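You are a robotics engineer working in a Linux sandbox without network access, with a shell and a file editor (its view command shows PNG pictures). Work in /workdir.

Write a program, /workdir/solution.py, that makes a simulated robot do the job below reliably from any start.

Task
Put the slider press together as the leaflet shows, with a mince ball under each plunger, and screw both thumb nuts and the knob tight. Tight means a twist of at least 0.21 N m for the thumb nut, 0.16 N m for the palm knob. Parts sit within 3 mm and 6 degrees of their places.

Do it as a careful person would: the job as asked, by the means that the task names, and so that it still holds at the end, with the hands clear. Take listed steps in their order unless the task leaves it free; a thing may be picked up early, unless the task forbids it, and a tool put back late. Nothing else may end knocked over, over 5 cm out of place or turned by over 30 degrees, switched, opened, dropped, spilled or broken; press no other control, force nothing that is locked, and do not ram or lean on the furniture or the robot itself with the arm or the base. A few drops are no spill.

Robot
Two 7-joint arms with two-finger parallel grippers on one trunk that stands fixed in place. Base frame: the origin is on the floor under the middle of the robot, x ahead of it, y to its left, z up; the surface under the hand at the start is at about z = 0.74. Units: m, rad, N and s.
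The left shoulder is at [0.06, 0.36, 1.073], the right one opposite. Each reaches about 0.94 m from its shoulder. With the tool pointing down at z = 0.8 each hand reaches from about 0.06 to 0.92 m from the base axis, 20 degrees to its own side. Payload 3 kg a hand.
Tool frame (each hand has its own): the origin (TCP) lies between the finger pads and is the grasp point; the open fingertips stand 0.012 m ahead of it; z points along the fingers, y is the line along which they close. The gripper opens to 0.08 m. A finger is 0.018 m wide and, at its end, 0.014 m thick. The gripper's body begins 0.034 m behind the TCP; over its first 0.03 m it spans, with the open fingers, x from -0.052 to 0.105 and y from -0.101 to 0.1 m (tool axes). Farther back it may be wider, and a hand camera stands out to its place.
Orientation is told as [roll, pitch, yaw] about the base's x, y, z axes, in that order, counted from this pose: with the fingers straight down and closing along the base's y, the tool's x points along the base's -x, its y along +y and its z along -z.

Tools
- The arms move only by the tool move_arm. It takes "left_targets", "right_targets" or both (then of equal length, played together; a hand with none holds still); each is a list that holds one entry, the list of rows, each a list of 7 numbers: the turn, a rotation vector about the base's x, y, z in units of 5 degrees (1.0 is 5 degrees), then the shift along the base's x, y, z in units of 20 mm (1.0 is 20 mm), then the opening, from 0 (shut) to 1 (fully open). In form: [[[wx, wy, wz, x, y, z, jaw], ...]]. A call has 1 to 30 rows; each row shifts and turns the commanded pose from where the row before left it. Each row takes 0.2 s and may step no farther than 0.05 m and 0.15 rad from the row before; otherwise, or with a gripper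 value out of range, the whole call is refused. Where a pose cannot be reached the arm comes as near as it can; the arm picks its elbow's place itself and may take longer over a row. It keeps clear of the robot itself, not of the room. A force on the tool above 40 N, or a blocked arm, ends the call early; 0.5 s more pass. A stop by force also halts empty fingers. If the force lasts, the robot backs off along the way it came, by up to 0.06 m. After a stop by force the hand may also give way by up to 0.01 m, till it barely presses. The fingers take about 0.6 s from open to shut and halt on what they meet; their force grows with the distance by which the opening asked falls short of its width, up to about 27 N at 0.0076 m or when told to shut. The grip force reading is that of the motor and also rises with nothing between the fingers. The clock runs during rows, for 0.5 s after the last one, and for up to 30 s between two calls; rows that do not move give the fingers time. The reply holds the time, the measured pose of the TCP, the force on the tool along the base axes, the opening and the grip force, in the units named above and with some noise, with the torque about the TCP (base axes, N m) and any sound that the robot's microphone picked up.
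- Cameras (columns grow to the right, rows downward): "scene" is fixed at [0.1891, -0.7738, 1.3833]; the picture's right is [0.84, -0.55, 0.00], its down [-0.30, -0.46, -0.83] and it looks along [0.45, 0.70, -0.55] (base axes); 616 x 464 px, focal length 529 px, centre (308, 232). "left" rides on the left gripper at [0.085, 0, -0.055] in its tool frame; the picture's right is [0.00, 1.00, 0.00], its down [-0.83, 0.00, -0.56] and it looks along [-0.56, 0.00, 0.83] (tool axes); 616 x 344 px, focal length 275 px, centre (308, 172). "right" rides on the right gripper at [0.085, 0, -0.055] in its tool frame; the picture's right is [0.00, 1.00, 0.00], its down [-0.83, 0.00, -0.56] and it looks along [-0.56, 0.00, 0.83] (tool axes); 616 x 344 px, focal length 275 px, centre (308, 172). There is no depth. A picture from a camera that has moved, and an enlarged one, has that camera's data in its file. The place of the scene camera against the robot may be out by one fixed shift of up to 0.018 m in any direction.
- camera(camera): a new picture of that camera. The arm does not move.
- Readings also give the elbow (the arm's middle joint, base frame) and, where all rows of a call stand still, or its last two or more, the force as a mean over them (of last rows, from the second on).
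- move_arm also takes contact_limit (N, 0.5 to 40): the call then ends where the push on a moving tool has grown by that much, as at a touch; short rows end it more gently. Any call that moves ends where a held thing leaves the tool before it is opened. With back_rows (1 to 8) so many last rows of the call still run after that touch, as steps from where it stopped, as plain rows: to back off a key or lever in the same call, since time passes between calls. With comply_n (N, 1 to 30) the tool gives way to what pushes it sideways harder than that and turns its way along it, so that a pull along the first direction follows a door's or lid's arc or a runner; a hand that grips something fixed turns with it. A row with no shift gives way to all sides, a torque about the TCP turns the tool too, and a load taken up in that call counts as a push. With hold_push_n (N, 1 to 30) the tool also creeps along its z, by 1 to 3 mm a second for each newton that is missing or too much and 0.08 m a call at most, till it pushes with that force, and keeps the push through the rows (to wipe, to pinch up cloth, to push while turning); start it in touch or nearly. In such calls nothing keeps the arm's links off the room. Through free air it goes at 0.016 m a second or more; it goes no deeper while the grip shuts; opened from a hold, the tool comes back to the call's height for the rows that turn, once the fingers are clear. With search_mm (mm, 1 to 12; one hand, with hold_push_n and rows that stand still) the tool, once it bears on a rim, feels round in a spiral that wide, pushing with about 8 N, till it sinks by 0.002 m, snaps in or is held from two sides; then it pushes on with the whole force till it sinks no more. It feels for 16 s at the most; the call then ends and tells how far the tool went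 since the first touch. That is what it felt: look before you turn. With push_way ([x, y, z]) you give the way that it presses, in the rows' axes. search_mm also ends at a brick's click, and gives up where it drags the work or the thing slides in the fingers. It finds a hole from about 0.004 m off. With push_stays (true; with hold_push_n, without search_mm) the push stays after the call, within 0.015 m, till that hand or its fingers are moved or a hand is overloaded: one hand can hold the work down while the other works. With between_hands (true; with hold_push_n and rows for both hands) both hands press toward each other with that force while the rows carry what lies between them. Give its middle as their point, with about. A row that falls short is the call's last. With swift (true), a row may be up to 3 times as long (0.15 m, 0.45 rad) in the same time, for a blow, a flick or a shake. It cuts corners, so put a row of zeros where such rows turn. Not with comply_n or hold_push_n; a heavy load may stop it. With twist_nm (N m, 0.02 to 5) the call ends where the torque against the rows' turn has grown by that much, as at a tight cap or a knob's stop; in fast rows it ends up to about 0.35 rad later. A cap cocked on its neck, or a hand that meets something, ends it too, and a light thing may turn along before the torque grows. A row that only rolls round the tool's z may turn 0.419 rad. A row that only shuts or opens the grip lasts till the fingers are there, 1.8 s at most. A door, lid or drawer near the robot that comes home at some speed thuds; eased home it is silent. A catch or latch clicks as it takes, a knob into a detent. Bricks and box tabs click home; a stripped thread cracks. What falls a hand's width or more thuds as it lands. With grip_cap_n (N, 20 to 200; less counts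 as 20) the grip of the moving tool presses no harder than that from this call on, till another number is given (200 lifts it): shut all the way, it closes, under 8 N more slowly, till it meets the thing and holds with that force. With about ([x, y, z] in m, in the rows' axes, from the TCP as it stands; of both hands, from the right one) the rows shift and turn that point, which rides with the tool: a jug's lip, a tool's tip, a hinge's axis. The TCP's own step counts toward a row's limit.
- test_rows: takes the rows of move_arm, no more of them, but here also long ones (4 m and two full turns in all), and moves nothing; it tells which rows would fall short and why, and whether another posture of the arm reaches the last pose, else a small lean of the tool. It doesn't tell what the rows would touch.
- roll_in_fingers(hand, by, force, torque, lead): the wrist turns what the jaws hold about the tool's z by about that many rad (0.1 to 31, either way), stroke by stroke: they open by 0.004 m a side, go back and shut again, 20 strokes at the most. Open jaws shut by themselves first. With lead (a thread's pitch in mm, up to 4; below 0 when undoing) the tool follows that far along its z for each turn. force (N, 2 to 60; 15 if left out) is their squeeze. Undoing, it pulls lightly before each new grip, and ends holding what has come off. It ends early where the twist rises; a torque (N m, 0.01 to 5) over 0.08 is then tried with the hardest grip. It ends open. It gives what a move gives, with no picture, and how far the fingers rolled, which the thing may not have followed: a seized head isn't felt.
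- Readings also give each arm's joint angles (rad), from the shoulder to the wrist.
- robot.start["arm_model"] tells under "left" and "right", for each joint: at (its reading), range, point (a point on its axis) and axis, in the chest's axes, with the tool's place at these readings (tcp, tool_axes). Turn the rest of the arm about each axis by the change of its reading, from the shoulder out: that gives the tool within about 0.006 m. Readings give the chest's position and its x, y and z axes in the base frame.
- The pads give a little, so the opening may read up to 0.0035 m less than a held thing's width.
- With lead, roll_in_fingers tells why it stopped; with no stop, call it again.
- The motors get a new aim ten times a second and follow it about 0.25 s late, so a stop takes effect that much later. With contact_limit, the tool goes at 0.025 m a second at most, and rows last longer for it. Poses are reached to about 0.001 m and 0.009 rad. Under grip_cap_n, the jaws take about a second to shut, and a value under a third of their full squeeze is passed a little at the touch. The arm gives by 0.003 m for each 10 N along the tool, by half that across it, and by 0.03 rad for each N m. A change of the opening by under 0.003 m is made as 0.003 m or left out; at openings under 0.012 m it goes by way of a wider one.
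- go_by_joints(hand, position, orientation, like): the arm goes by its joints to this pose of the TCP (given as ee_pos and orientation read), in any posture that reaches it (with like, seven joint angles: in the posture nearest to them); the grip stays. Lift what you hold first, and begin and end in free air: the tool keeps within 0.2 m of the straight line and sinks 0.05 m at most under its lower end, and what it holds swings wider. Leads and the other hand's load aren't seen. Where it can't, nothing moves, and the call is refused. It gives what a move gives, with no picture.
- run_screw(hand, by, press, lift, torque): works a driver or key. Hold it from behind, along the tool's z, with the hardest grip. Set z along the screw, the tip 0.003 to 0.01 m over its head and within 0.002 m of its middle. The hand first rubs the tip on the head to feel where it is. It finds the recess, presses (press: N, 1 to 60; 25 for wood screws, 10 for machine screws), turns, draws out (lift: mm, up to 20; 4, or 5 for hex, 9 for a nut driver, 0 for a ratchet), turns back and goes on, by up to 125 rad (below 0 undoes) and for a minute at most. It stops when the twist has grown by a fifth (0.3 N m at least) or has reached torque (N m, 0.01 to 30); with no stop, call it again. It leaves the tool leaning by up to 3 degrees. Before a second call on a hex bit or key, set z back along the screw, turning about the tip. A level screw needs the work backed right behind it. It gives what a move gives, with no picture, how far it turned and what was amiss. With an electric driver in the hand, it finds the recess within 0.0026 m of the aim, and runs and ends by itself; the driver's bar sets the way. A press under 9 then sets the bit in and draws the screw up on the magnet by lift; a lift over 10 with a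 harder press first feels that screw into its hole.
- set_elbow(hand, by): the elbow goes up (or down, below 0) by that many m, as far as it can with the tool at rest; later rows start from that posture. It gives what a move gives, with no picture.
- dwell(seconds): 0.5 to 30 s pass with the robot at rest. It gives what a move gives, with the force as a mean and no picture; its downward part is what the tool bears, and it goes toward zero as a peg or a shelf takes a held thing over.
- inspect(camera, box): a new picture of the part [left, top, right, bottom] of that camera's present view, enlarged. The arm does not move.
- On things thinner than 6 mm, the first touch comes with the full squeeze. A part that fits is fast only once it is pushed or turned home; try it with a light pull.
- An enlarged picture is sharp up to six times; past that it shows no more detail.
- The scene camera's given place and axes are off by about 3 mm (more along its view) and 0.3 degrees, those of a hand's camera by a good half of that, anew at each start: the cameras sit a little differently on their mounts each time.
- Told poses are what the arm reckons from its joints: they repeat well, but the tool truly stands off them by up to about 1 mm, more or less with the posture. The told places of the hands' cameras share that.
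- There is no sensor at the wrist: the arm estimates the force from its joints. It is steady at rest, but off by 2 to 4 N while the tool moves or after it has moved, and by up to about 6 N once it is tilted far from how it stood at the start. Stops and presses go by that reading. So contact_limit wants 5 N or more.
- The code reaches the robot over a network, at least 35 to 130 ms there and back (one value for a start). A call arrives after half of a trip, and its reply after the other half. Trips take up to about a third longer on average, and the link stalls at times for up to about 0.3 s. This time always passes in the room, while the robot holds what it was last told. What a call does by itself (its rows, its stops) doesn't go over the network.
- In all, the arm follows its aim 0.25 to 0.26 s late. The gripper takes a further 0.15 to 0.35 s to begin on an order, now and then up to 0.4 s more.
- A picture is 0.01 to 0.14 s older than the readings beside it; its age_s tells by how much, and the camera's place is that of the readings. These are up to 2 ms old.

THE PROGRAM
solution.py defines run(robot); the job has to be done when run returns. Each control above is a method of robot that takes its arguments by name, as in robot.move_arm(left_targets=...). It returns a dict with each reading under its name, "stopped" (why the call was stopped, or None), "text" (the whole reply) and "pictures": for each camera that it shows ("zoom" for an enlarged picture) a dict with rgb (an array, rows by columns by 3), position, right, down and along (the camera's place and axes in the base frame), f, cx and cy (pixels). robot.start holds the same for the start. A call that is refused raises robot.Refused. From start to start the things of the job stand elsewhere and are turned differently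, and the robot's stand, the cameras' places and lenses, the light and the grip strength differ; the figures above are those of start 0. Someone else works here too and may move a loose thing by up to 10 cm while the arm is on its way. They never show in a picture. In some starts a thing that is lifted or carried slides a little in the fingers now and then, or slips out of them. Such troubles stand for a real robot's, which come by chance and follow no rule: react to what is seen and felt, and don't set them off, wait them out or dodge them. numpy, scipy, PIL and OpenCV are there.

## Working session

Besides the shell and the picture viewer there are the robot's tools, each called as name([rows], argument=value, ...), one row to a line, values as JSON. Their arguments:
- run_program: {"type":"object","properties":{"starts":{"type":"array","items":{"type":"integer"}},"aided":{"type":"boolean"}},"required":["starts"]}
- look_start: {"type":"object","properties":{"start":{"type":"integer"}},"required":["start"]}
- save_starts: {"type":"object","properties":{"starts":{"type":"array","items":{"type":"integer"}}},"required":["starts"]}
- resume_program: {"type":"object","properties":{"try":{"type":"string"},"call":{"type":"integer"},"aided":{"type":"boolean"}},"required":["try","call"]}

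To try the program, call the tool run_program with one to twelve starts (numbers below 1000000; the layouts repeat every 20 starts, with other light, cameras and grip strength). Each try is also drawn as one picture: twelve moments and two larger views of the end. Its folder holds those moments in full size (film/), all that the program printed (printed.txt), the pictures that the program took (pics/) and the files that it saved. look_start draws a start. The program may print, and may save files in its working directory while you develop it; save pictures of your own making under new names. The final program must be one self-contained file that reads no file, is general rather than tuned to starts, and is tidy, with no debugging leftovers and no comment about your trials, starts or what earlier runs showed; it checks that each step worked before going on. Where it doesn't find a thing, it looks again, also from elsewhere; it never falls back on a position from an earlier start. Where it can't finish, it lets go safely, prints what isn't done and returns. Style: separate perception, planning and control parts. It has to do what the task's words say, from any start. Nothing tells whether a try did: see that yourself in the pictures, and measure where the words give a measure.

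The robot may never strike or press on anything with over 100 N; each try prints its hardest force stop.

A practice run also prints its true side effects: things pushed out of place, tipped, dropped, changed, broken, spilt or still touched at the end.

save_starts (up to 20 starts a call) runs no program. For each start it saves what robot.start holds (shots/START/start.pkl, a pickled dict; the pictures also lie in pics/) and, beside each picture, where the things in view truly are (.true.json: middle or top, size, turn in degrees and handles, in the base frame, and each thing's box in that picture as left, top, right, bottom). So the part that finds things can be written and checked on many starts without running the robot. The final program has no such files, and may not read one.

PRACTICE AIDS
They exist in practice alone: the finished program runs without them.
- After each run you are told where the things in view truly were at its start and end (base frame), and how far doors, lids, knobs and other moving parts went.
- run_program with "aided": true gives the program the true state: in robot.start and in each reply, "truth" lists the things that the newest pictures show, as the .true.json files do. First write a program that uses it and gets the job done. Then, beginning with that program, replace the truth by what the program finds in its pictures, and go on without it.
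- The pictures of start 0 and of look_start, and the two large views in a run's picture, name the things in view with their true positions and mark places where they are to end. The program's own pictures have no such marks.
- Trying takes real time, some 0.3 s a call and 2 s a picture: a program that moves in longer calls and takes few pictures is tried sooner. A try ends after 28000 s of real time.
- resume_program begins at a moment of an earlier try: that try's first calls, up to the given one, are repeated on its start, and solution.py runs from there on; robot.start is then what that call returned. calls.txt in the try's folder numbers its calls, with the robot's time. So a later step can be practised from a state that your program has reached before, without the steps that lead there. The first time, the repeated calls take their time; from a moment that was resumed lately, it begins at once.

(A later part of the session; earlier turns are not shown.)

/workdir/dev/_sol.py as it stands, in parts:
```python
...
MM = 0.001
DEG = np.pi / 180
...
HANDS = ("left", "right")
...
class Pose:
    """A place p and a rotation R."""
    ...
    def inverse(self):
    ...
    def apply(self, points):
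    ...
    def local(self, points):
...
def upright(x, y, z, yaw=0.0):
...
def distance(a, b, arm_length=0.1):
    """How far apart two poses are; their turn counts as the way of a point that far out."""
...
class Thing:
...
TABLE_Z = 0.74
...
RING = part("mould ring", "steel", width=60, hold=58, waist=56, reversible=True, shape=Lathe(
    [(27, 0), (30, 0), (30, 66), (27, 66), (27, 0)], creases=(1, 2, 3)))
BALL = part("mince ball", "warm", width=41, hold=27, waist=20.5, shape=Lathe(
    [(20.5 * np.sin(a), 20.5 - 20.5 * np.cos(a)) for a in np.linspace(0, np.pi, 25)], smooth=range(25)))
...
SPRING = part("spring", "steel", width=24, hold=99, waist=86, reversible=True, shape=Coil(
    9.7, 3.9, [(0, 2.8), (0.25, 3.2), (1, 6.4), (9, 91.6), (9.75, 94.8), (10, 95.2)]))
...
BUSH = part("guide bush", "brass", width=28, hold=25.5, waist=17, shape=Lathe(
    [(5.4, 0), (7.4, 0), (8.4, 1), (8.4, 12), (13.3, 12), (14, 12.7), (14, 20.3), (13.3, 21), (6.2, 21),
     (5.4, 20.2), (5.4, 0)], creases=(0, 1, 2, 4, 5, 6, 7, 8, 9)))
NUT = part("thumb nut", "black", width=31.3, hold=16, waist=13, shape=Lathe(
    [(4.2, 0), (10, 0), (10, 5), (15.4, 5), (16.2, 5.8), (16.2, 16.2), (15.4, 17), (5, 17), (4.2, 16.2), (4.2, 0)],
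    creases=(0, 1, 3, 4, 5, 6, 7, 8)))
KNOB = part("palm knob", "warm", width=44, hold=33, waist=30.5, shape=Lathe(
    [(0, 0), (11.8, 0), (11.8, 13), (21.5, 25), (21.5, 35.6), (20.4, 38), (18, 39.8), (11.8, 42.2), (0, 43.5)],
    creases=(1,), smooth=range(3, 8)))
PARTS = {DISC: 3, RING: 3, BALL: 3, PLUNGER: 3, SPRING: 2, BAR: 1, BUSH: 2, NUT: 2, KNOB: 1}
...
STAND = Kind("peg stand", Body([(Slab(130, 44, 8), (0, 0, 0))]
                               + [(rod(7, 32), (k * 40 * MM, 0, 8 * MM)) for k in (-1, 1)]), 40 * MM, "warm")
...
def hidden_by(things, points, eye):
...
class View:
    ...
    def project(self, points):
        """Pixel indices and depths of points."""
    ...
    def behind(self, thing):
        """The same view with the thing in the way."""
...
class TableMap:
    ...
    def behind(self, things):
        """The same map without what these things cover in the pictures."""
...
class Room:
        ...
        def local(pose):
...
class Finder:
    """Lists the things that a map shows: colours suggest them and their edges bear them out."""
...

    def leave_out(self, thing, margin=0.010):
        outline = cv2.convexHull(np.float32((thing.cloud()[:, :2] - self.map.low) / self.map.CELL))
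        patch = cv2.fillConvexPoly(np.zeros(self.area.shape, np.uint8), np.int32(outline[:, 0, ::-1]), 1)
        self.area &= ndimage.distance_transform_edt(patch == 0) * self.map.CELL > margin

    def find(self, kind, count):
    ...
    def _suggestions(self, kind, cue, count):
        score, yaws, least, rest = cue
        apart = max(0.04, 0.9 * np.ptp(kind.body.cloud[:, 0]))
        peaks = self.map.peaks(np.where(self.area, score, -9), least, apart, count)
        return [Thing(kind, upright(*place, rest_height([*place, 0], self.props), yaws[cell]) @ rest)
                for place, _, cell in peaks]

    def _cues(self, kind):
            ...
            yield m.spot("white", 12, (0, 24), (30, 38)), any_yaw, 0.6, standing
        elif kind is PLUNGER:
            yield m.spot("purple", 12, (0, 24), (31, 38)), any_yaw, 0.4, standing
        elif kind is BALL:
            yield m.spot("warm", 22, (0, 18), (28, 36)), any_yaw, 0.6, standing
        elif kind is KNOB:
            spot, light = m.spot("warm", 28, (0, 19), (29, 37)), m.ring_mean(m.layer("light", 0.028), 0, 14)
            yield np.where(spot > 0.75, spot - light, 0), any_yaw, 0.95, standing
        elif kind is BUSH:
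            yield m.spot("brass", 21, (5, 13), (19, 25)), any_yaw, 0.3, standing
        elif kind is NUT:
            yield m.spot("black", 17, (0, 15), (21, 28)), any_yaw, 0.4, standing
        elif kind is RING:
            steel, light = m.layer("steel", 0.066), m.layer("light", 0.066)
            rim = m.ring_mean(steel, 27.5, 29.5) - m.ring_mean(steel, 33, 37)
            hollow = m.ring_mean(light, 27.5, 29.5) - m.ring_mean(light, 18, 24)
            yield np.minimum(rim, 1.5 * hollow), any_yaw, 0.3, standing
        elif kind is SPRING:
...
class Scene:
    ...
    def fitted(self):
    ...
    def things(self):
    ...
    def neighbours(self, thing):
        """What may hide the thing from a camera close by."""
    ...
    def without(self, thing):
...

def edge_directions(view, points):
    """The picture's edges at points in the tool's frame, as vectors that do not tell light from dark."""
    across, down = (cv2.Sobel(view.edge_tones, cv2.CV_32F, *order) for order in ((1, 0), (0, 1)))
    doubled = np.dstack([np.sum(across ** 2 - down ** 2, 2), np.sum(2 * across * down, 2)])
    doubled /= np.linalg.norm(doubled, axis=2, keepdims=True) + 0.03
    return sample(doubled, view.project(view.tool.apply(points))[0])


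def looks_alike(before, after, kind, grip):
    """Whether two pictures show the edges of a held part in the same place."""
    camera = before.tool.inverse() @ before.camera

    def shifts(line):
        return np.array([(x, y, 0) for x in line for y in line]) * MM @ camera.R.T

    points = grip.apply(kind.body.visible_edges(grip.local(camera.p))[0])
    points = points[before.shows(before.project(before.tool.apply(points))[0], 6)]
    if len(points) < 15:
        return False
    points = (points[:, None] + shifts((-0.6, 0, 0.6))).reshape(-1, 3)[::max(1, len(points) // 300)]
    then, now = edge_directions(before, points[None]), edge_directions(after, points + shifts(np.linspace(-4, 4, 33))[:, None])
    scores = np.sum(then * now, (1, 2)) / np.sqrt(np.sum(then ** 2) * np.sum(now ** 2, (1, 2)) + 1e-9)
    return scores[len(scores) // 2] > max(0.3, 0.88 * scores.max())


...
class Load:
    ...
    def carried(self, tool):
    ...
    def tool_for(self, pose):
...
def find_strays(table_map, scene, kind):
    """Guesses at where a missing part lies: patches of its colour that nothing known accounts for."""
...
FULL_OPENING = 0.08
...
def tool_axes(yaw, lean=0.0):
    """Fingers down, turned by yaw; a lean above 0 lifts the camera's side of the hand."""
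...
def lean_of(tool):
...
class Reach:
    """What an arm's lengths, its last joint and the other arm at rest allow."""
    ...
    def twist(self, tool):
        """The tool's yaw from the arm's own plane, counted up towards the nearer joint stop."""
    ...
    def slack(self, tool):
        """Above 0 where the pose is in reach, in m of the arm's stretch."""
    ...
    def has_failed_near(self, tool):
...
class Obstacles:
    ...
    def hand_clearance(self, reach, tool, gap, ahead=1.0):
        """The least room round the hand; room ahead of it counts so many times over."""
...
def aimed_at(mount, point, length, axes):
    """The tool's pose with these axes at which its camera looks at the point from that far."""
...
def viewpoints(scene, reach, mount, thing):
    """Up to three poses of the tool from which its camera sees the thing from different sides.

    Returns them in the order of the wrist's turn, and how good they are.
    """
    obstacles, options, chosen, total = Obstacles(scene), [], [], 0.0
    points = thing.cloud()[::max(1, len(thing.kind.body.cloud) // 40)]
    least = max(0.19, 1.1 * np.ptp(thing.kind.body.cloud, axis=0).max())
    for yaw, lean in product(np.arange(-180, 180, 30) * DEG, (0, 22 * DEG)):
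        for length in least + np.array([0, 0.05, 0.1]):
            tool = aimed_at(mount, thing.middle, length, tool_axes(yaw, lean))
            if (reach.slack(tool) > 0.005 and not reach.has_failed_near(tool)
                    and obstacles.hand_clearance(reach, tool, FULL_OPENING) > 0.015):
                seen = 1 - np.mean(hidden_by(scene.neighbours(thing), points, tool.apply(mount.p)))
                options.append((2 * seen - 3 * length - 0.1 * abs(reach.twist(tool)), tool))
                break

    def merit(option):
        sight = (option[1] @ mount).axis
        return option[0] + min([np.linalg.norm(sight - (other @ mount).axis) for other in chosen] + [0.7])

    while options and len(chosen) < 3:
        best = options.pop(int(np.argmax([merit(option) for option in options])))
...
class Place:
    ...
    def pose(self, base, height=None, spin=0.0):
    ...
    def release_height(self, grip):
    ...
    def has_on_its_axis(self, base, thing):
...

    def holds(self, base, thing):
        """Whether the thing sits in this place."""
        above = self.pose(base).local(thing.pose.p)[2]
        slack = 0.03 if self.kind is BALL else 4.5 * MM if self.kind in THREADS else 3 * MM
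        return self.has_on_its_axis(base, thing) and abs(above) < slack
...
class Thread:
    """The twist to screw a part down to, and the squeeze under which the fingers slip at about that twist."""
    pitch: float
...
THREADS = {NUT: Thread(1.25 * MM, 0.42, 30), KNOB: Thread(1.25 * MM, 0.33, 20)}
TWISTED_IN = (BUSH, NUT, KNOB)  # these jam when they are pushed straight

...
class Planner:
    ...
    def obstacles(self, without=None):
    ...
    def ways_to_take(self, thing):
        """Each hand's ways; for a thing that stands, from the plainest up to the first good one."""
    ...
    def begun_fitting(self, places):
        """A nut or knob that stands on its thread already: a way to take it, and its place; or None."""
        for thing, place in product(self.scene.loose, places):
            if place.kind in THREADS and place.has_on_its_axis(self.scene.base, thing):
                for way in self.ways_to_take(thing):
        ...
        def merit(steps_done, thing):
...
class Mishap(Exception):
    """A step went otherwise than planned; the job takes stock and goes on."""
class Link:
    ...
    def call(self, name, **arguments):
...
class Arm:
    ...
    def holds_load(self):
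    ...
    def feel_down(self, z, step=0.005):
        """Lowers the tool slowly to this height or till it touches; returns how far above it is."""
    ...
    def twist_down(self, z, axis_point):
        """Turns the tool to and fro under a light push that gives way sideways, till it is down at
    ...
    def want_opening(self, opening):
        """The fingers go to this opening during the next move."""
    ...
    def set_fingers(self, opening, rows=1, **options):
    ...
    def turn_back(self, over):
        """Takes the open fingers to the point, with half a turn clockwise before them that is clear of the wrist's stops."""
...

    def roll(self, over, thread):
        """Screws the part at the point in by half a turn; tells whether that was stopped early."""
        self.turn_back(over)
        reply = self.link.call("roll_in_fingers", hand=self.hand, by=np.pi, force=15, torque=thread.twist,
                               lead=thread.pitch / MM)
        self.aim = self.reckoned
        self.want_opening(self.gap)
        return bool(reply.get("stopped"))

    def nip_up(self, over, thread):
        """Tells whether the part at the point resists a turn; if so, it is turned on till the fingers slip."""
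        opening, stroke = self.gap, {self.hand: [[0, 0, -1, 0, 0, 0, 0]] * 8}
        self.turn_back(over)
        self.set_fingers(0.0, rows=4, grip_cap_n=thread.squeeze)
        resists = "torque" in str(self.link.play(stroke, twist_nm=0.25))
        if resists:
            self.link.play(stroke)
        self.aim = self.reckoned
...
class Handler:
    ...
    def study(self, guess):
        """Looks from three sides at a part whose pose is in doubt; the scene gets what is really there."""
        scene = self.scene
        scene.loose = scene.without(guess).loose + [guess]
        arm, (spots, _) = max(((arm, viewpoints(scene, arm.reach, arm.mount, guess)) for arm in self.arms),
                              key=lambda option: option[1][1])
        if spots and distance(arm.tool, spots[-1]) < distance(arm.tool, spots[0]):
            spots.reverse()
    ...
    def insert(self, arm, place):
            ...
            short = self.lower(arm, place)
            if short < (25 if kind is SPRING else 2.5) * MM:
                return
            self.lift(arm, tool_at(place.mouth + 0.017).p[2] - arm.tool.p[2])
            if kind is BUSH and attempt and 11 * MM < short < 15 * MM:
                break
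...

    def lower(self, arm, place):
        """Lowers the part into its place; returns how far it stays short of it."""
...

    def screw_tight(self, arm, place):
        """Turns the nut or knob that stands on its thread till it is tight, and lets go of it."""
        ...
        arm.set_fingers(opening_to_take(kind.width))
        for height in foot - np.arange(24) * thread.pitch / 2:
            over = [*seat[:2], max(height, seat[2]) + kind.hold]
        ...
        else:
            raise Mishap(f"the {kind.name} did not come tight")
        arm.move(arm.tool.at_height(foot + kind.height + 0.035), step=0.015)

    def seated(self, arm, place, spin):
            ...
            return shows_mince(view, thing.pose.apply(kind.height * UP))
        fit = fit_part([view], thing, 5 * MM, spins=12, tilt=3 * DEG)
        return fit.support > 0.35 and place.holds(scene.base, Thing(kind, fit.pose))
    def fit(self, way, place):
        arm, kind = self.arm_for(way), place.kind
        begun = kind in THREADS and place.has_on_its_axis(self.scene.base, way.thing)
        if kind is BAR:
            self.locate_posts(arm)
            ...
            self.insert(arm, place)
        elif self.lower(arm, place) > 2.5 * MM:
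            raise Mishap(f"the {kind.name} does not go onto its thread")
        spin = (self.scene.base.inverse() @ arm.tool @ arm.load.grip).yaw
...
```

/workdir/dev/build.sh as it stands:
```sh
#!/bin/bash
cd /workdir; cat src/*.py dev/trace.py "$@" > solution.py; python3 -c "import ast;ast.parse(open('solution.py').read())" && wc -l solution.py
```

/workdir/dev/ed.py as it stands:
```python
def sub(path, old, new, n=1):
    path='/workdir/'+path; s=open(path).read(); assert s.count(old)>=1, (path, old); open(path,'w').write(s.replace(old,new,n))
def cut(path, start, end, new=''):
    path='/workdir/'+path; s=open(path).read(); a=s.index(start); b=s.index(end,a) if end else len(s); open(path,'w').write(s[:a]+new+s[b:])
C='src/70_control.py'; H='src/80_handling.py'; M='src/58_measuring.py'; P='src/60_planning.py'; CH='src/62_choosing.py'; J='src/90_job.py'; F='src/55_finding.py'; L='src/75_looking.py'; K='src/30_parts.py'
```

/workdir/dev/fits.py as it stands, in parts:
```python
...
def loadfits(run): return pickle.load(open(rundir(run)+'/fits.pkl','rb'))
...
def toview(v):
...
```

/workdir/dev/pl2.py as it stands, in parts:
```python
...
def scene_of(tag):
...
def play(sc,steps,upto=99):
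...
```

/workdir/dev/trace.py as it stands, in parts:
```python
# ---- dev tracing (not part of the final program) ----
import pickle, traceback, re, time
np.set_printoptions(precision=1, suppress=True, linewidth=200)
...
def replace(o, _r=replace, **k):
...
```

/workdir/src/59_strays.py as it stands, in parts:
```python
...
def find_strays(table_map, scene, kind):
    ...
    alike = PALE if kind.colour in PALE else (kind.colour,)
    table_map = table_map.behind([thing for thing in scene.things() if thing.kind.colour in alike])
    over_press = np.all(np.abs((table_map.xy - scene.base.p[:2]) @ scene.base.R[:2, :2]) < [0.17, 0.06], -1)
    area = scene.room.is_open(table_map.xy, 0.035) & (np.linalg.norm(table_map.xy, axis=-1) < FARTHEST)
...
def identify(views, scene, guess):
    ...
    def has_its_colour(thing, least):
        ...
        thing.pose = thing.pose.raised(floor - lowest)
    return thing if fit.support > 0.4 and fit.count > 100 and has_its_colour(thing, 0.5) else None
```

```bash
cd /workdir/dev && cat > e3.py <<'E'
from ed import *
# picture comparison without remap on two channels
cut(M,'def edge_directions','def looks_alike','''def edge_directions(view, points):
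    """The picture's edges at points in the tool's frame, as vectors that do not tell light from dark."""
    down, across = np.gradient(view.edge_tones, axis=(0, 1))
    doubled = np.dstack([np.sum(across ** 2 - down ** 2, 2), np.sum(2 * across * down, 2)])
    doubled /= np.linalg.norm(doubled, axis=2, keepdims=True) + 0.0005
    pixels = np.clip(np.rint(view.project(view.tool.apply(points))[0]), 0, np.array(doubled.shape[1::-1]) - 1).astype(int)
    return doubled[pixels[..., 1], pixels[..., 0]]


''')
# viewpoints
cut(P,'    for yaw, lean in product(np.arange(-180, 180, 30) * DEG, (0, 22 * DEG)):','    def merit(option):','''    for lean, yaw in product(np.array([0, 22, -20, 40]) * DEG, np.arange(-180, 180, 30) * DEG):
        if len(options) >= 4 and not 0 <= lean < 30 * DEG:
            break
        for length in least + np.array([0, 0.05, 0.1]):
            tool = aimed_at(mount, thing.middle, length, tool_axes(yaw, lean))
            if (reach.slack(tool) > 0.005 and not reach.has_failed_near(tool)
                    and obstacles.hand_clearance(reach, tool, FULL_OPENING) > 0.015):
                seen = 1 - np.mean(hidden_by(scene.neighbours(thing), points, tool.apply(mount.p)))
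                options.append((2 * seen - 3 * length - 0.1 * abs(reach.twist(tool)), tool))
                break

''')
sub(H,'''        scene = self.scene
        scene.loose = scene.without(guess).loose + [guess]
''','''        scene, listed = self.scene, self.scene.loose
        scene.loose = scene.without(guess).loose + [guess]
''')
sub(H,'''        if spots and distance(arm.tool, spots[-1])''','''        if not spots:
            scene.loose = listed
            return None
        if distance(arm.tool, spots[-1])''')
# phantoms
S='src/59_strays.py'
sub(S,'''    table_map = table_map.behind([thing for thing in scene.things() if thing.kind.colour in alike])
''','''    mirrors = [thing for thing in scene.fitted() if thing.kind is RING and kind.colour == BALL.colour]
    table_map = table_map.behind([thing for thing in scene.things() if thing.kind.colour in alike] + mirrors)
''')
sub(S,'''    return thing if fit.support > 0.4 and fit.count > 100 and has_its_colour(thing, 0.5) else None''',
'''    is_known = any(other.kind is kind and np.linalg.norm(other.middle - thing.middle) < 0.8 * min(kind.height, kind.girth)
                   for other in scene.things())
    return thing if fit.support > 0.4 and fit.count > 100 and has_its_colour(thing, 0.5) and not is_known else None''')
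sub(F,'''        peaks = self.map.peaks(np.where(self.area, score, -9), least, apart, count)
''','''        stands = [prop for prop in self.props if prop.kind is STAND and kind.colour == STAND.colour]
        area = reduce(np.logical_and, [self._clear_of(stand, 0) for stand in stands], self.area)
        peaks = self.map.peaks(np.where(area, score, -9), least, apart, count)
''')
sub(F,'''    def leave_out(self, thing, margin=0.010):
        outline''','''    def _clear_of(self, thing, margin):
        outline''')
sub(F,'''        self.area &= ndimage.distance_transform_edt(patch == 0) * self.map.CELL > margin
''','''        return ndimage.distance_transform_edt(patch == 0) * self.map.CELL > margin

    def leave_out(self, thing):
        self.area &= self._clear_of(thing, 0.010)
''')
# bushes
sub(CH,'slack = 0.03 if self.kind is BALL else 4.5 * MM if self.kind in THREADS else 3 * MM','slack = 0.03 if self.kind is BALL else 4.5 * MM if self.kind in TWISTED_IN else 3 * MM')
sub(CH,'''    def holds(self, base, thing):''','''    def has_begun(self, base, thing):
        """Whether a part that is twisted in stands on its thread, or sticks in its hole."""
        above = self.pose(base).local(thing.pose.p)[2]
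        return self.has_on_its_axis(base, thing) and (self.kind in THREADS or self.kind is BUSH and above < 11 * MM)

    def holds(self, base, thing):''')
sub(CH,'"""A nut or knob that stands on its thread already: a way to take it, and its place; or None."""','"""A part that is partly in its place already: a way to take it, and its place; or None."""')
sub(CH,'if place.kind in THREADS and place.has_on_its_axis(self.scene.base, thing):','if place.has_begun(self.scene.base, thing):')
sub(H,'''            if short < (25 if kind is SPRING else 2.5) * MM:
''','''            if short < {SPRING: 25, BUSH: 7}.get(kind, 2.5) * MM:
''')
sub(H,'''            if kind is BUSH and attempt and 11 * MM < short < 15 * MM:''','''            if kind is BUSH and attempt and short < 15 * MM:''')
cut(H,'    def lower(self, arm, place):','    def screw_tight','''    def lower(self, arm, place, is_stuck=False):
        """Lowers the part into its place; returns how far it stays short of it."""
        load = arm.load
        end = load.tool_for(place.pose(self.scene.base, place.release_height(load.grip),
                                       (self.scene.base.inverse() @ arm.tool @ load.grip).yaw)).p[2]
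        short = arm.feel_down(end) if arm.tool.p[2] > end else 0
        if place.kind in TWISTED_IN and (is_stuck or short > 2.5 * MM) and arm.holds_load() and lean_of(arm.tool) < 8 * DEG:
            springs_give = 2 * MM if place.kind is BUSH else 0
            short = arm.twist_down(end - springs_give, load.carried(arm.tool).middle) - springs_give
        return short

''')
sub(H,'''        begun = kind in THREADS and place.has_on_its_axis(self.scene.base, way.thing)
''','''        begun = place.has_begun(self.scene.base, way.thing)
''')
sub(H,'        elif kind is BUSH:\n            self.centre_bar','        elif kind is BUSH and not begun:\n            self.centre_bar')
sub(H,'''        elif self.lower(arm, place) > 2.5 * MM:
''','''        elif self.lower(arm, place, is_stuck=kind is BUSH) > 2.5 * MM and kind in THREADS:
''')
sub(H,'spins=12, tilt=3 * DEG)','spins=12, tilt=0 if kind in TWISTED_IN else 3 * DEG)')
# screwing
cut(CH,'    """The twist to screw a part down to','TWISTED_IN = ','''    """squeeze is the grip under which the fingers slip at about twice the twist that the part needs."""
    pitch: float
    squeeze: float


THREADS = {NUT: Thread(1.25 * MM, 30), KNOB: Thread(1.25 * MM, 20)}
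''')
cut(C,'    def roll(self, over, thread):','    def nip_up','''    def roll(self, over, thread):
        """Screws the part at the point in by half a turn; tells whether it met resistance before that."""
        self.turn_back(over)
        reply = self.link.call("roll_in_fingers", hand=self.hand, by=np.pi, force=15, torque=0.08, lead=thread.pitch / MM)
        self.aim = self.reckoned
        self.want_opening(self.gap)
        if self.gap < 0.02 or np.linalg.norm(self.tool.p - over) > 8 * MM:
            raise Mishap("the fingers lost what they were turning")
        return bool(reply.get("stopped"))

''')
sub(C,'''        self.set_fingers(0.0, rows=4, grip_cap_n=thread.squeeze)
''','''        self.set_fingers(0.0, rows=4, grip_cap_n=thread.squeeze)
        if self.gap < 0.02:
            raise Mishap("the fingers lost what they were turning")
''')
cut(H,'        for height in foot - np.arange(24)','        else:\n            raise Mishap(f"the {kind.name} did not come tight")','''        height = foot
        for _ in range(30):
            over = [*seat[:2], max(height, seat[2]) + kind.hold]
            met_resistance = arm.roll(over, thread)
            if (met_resistance or height < seat[2] - thread.pitch) and all(arm.nip_up(over, thread) for _ in range(2)):
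                break
            height -= thread.pitch / (4 if met_resistance else 2)
''')
E
python3 e3.py; cat pl2.py; sed -i 's/^import pickle, traceback, re, time$/import pickle, traceback, re, time, faulthandler\n_fault = open("fault.txt", "w"); faulthandler.enable(_fault)/' trace.py
cat > sl2.py <<'E'
from fits import *
import multiprocessing as mp, _sol
def one(d):
    D=pickle.load(open(d+'/fits.pkl','rb')); out=[]; ref=None; last=None; F=D['fits']; kinds={k.name.split()[-1]:k for k in PARTS}
    for i,f in enumerate(F):
        tag,kind=(f['name'].split()+[''])[:2]
        if tag=='part': ref=None
        if tag!='held': continue
        vi=f['views'][0]
        if ref is None or ref[0]==vi:
            v=toview(D['views'][vi]); ref=(vi,v,v.tool.inverse()@Pose(*f['end'])); continue
        if vi==last: continue
        last=vi; v=toview(D['views'][vi]); slid=i+1<len(F) and F[i+1]['name'].startswith('found')
        out.append((d[-2:],i,kind,bool(looks_alike(ref[1],v,kinds[kind],ref[2])),slid))
    return out
if __name__=='__main__':
    with mp.Pool(2) as p: A=sum(p.map(one,sorted(glob.glob('/workdir/runs/039_start*'))),[])
    print(len(A),[(a[0],a[1],a[2][:3]) for a in A if not a[3]]); print([(a[0],a[1],a[2][:3]) for a in A if a[3] and a[4]])
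E
python3 sl2.py
```

```text
# offline planning test on a run's survey:  pl2.py RUN:START[:k] ...
from fits import *
import time
K={k.name:k for k in list(PARTS)+[PLATE,STAND]}
def scene_of(tag):
    r,s,*k=tag.split(':'); fn=f'/tmp/scene_{r}_{s}_{k[0] if k else 0}.pkl'; steps=leaflet_steps()
    if not os.path.exists(fn):
        S=loadfits(f'{r}:{s}')['surveys'][int(k[0]) if k else 0]
        F=Finder([toview(v) for v in S['views']]); del S['views']
        pickle.dump((F.room,[(p.kind.name,p.pose) for p in F.props],S),open(fn,'wb'))
    room,props,S=pickle.load(open(fn,'rb'))
    done=[p for st in steps for p in st if (p.kind.name,p.x) in S['done']]
    return Scene(room,Pose(*S['base']),[Thing(K[n],p) for n,p in props],[Thing(K[n],Pose(p,R)) for n,p,R in S['loose']],done),steps
def play(sc,steps,upto=99):
    R=[Reach(h) for h in HANDS]; t0=time.time(); out=[]; tmax=0
    for step in steps[:upto]:
        for n in range(12):
            places=[p for p in step if p not in sc.done]
            if not places: break
            t1=time.time()
            P=Planner(sc,R); tag='CLEAR'; mv=P.next_clearing(); f=None
            if not mv: tag='RESCUE'; mv=P.next_rescue([places]+steps[steps.index(step)+1:])
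            if not mv:
                f=P.next_fitting(places); tag='DETOUR'
                if not f: mv=P.next_detour(places)
            tmax=max(tmax,time.time()-t1)
            if f:
                w,p=f; tool,room=P.stance(w.reach,w.load,p.pose(sc.base,p.release_height(w.load.grip)),w.thing)
                pm=[x.merit for x in P.ways_to_take(w.thing) if x.grasp is w.grasp][0]; lean=lean_of(w.grasp)/DEG
                out.append(f"{p.kind.name.split()[-1][:3]}{w.reach.hand[0].upper()}"+(f"({pm/MM:.0f},{room/MM:.1f})" if pm<.006 or room<(.0015 if p.kind in (BALL,SPRING) else .003) else '')+(f"^{lean:.0f}" if lean>5 else '')); sc.loose.remove(w.thing); sc.done.append(p)
            elif mv:
                w,spot=mv; pose=spot.holding(w.thing.kind).pose
                out.append(f"[{tag} {w.thing.kind.name.split()[-1]} {w.reach.hand[0]} lean{lean_of(w.grasp)/DEG:.0f} {w.thing.pose.p[:2].round(2)}t{w.thing.pose.tilt/DEG:.0f}->{pose.p[:2].round(2)}t{w.releases[spot.rest]}/{spot.rest}]"); w.thing.pose=pose
            else: out.append(f'STUCK {places[0].kind.name} {[t.pose.p.round(2) for t in sc.loose if t.kind is places[0].kind]}'); sc.done+=places; sc.loose=[t for t in sc.loose if t.kind is not places[0].kind]; break
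    return ' '.join(out)+' t%.0f/%.1f'%(time.time()-t0,tmax)
if __name__=='__main__':
    for tag in sys.argv[1:]:
        sc,steps=scene_of(tag); print(tag,sc.base.p,play(sc,steps),flush=True)
362 [('60', 25, 'bar'), ('60', 27, 'bar'), ('62', 47, 'bal'), ('62', 161, 'kno'), ('67', 153, 'nut'), ('67', 160, 'nut'), ('68', 20, 'dis'), ('68', 22, 'dis'), ('68', 122, 'spr'), ('68', 123, 'spr'), ('68', 124, 'spr'), ('68', 126, 'spr'), ('70', 134, 'nut'), ('72', 116, 'spr'), ('72', 118, 'spr'), ('72', 119, 'spr'), ('72', 121, 'spr'), ('72', 123, 'spr'), ('72', 125, 'spr'), ('72', 127, 'spr'), ('72', 129, 'spr'), ('72', 130, 'spr'), ('72', 131, 'spr'), ('72', 133, 'spr'), ('72', 135, 'spr'), ('77', 25, 'dis'), ('77', 26, 'dis'), ('77', 28, 'dis'), ('77', 29, 'dis'), ('77', 30, 'dis'), ('77', 31, 'dis'), ('77', 33, 'dis'), ('77', 85, 'dis'), ('77', 87, 'dis'), ('77', 106, 'dis'), ('77', 116, 'dis'), ('77', 117, 'dis'), ('77', 118, 'dis'), ('77', 119, 'dis'), ('77', 130, 'dis'), ('77', 131, 'dis'), ('77', 132, 'dis'), ('77', 144, 'dis'), ('77', 158, 'dis'), ('77', 169, 'dis'), ('77', 170, 'dis'), ('77', 171, 'dis'), ('77', 173, 'dis'), ('77', 174, 'dis'), ('77', 187, 'dis'), ('77', 188, 'dis'), ('77', 189, 'dis'), ('77', 202, 'dis')]
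[('61', 63, 'bal'), ('62', 94, 'spr'), ('62', 124, 'bus'), ('62', 126, 'bus'), ('62', 159, 'kno'), ('63', 96, 'spr'), ('66', 103, 'spr'), ('67', 101, 'spr'), ('67', 116, 'spr'), ('67', 126, 'bar'), ('68', 109, 'spr'), ('68', 113, 'spr'), ('68', 116, 'spr'), ('68', 119, 'spr'), ('68', 137, 'spr'), ('72', 26, 'bar'), ('72', 104, 'spr'), ('72', 108, 'spr'), ('72', 110, 'spr'), ('72', 112, 'spr'), ('72', 114, 'spr'), ('73', 67, 'bal'), ('73', 126, 'bar'), ('77', 50, 'dis'), ('77', 57, 'dis')]
```

```bash
cd /workdir/dev && cat > vp1.py <<'E'
from pl2 import *
sc,steps=scene_of('40:76:0')
for xy in [(0.229,-0.399),(0.21,-0.36),(0.21,0.36),(0.21,0.0),(0.25,-0.5),(0.9,-0.3),(0.85,0.5),(0.8,-0.65),(0.3,0.62)]:
    g=Thing(BALL,upright(*xy,TABLE_Z,0)); s=replace(sc,loose=[t for t in sc.loose if np.linalg.norm(t.middle-g.middle)>.04]+[g]); o=[]
    for h in HANDS:
        t=time.time(); sp,tot=viewpoints(s,Reach(h),MOUNT,g); o.append(([round(lean_of(x)/DEG) for x in sp],round(tot,1)))
    print(xy,o,[(w.reach.hand,round(lean_of(w.grasp)/DEG)) for w in Planner(s,[Reach(h) for h in HANDS]).ways_to_take(g)])
print(play(sc,steps))
D=loadfits('40:76')
for k in (1,4,5):
    S=D['surveys'][k]; F=Finder([toview(v) for v in S['views']]); sc,_=scene_of(f'40:76:{k}')
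    print(k,[(t.middle/MM).round() for t in F.find(BALL,3)]); sc.loose=[t for t in sc.loose if t.kind is not BALL]
    print('   ',[(t.middle/MM).round() for t in find_strays(F.map,sc,BALL)])
E
python3 vp1.py | cut -c1-420
```

```text
(0.229, -0.399) [([20, 20, 20], np.float64(5.2)), ([20, 20, 40], np.float64(5.1))] [('right', 45)]
(0.21, -0.36) [([0, 0, 0], np.float64(4.9)), ([20, 20, 40], np.float64(4.8))] []
(0.21, 0.36) [([20, 40, 40], np.float64(5.2)), ([0, 20, 20], np.float64(4.8))] [('left', 45)]
(0.21, 0.0) [([0, 0, 22], np.float64(5.9)), ([0, 0, 22], np.float64(5.9))] [('left', 0), ('right', 0)]
(0.25, -0.5) [([], 0.0), ([0, 22, 22], np.float64(5.2))] [('right', 30)]
(0.9, -0.3) [([], 0.0), ([], 0.0)] []
(0.85, 0.5) [([40, 20, 20], np.float64(5.3)), ([], 0.0)] [('left', 30)]
(0.8, -0.65) [([], 0.0), ([0, 0, 22], np.float64(6.0))] [('right', 15)]
(0.3, 0.62) [([], 0.0), ([], 0.0)] []
disR disL disR [RESCUE bar r lean0 [ 0.37 -0.16]t0->[0.27 0.15]t0/0] rinL rinL rinR balR balR [DETOUR ball r lean45 [ 0.23 -0.4 ]t0->[ 0.27 -0.45]t0/0] balR(11,0.9)^30 pluL pluL pluR sprR sprR barR busL [DETOUR bush l lean0 [ 0.27 -0.18]t0->[ 0.27 -0.13]t0/0] busR nutL nutR [DETOUR knob r lean30 [ 0.27 -0.32]t0->[ 0.27 -0.25]t0/0] knoL t24/2.8
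1 [array([ 445., -590.,  760.]), array([ 272., -318.,  760.]), array([ 357., -475.,  766.])]
    [array([ 358., -474.,  760.]), array([ 444., -586.,  760.]), array([ 242., -396.,  760.]), array([ 268., -186.,  760.]), array([366., 234., 760.])]
4 [array([ 274., -318.,  760.])]
    [array([ 240., -396.,  760.]), array([366., 234., 760.]), array([ 268., -184.,  760.])]
5 [array([ 230., -400.,  760.]), array([ 273., -331.,  760.])]
    [array([ 268., -182.,  760.]), array([366., 234., 760.])]
```

```bash
cd /workdir && dev/build.sh
```

```text
2806 solution.py
```

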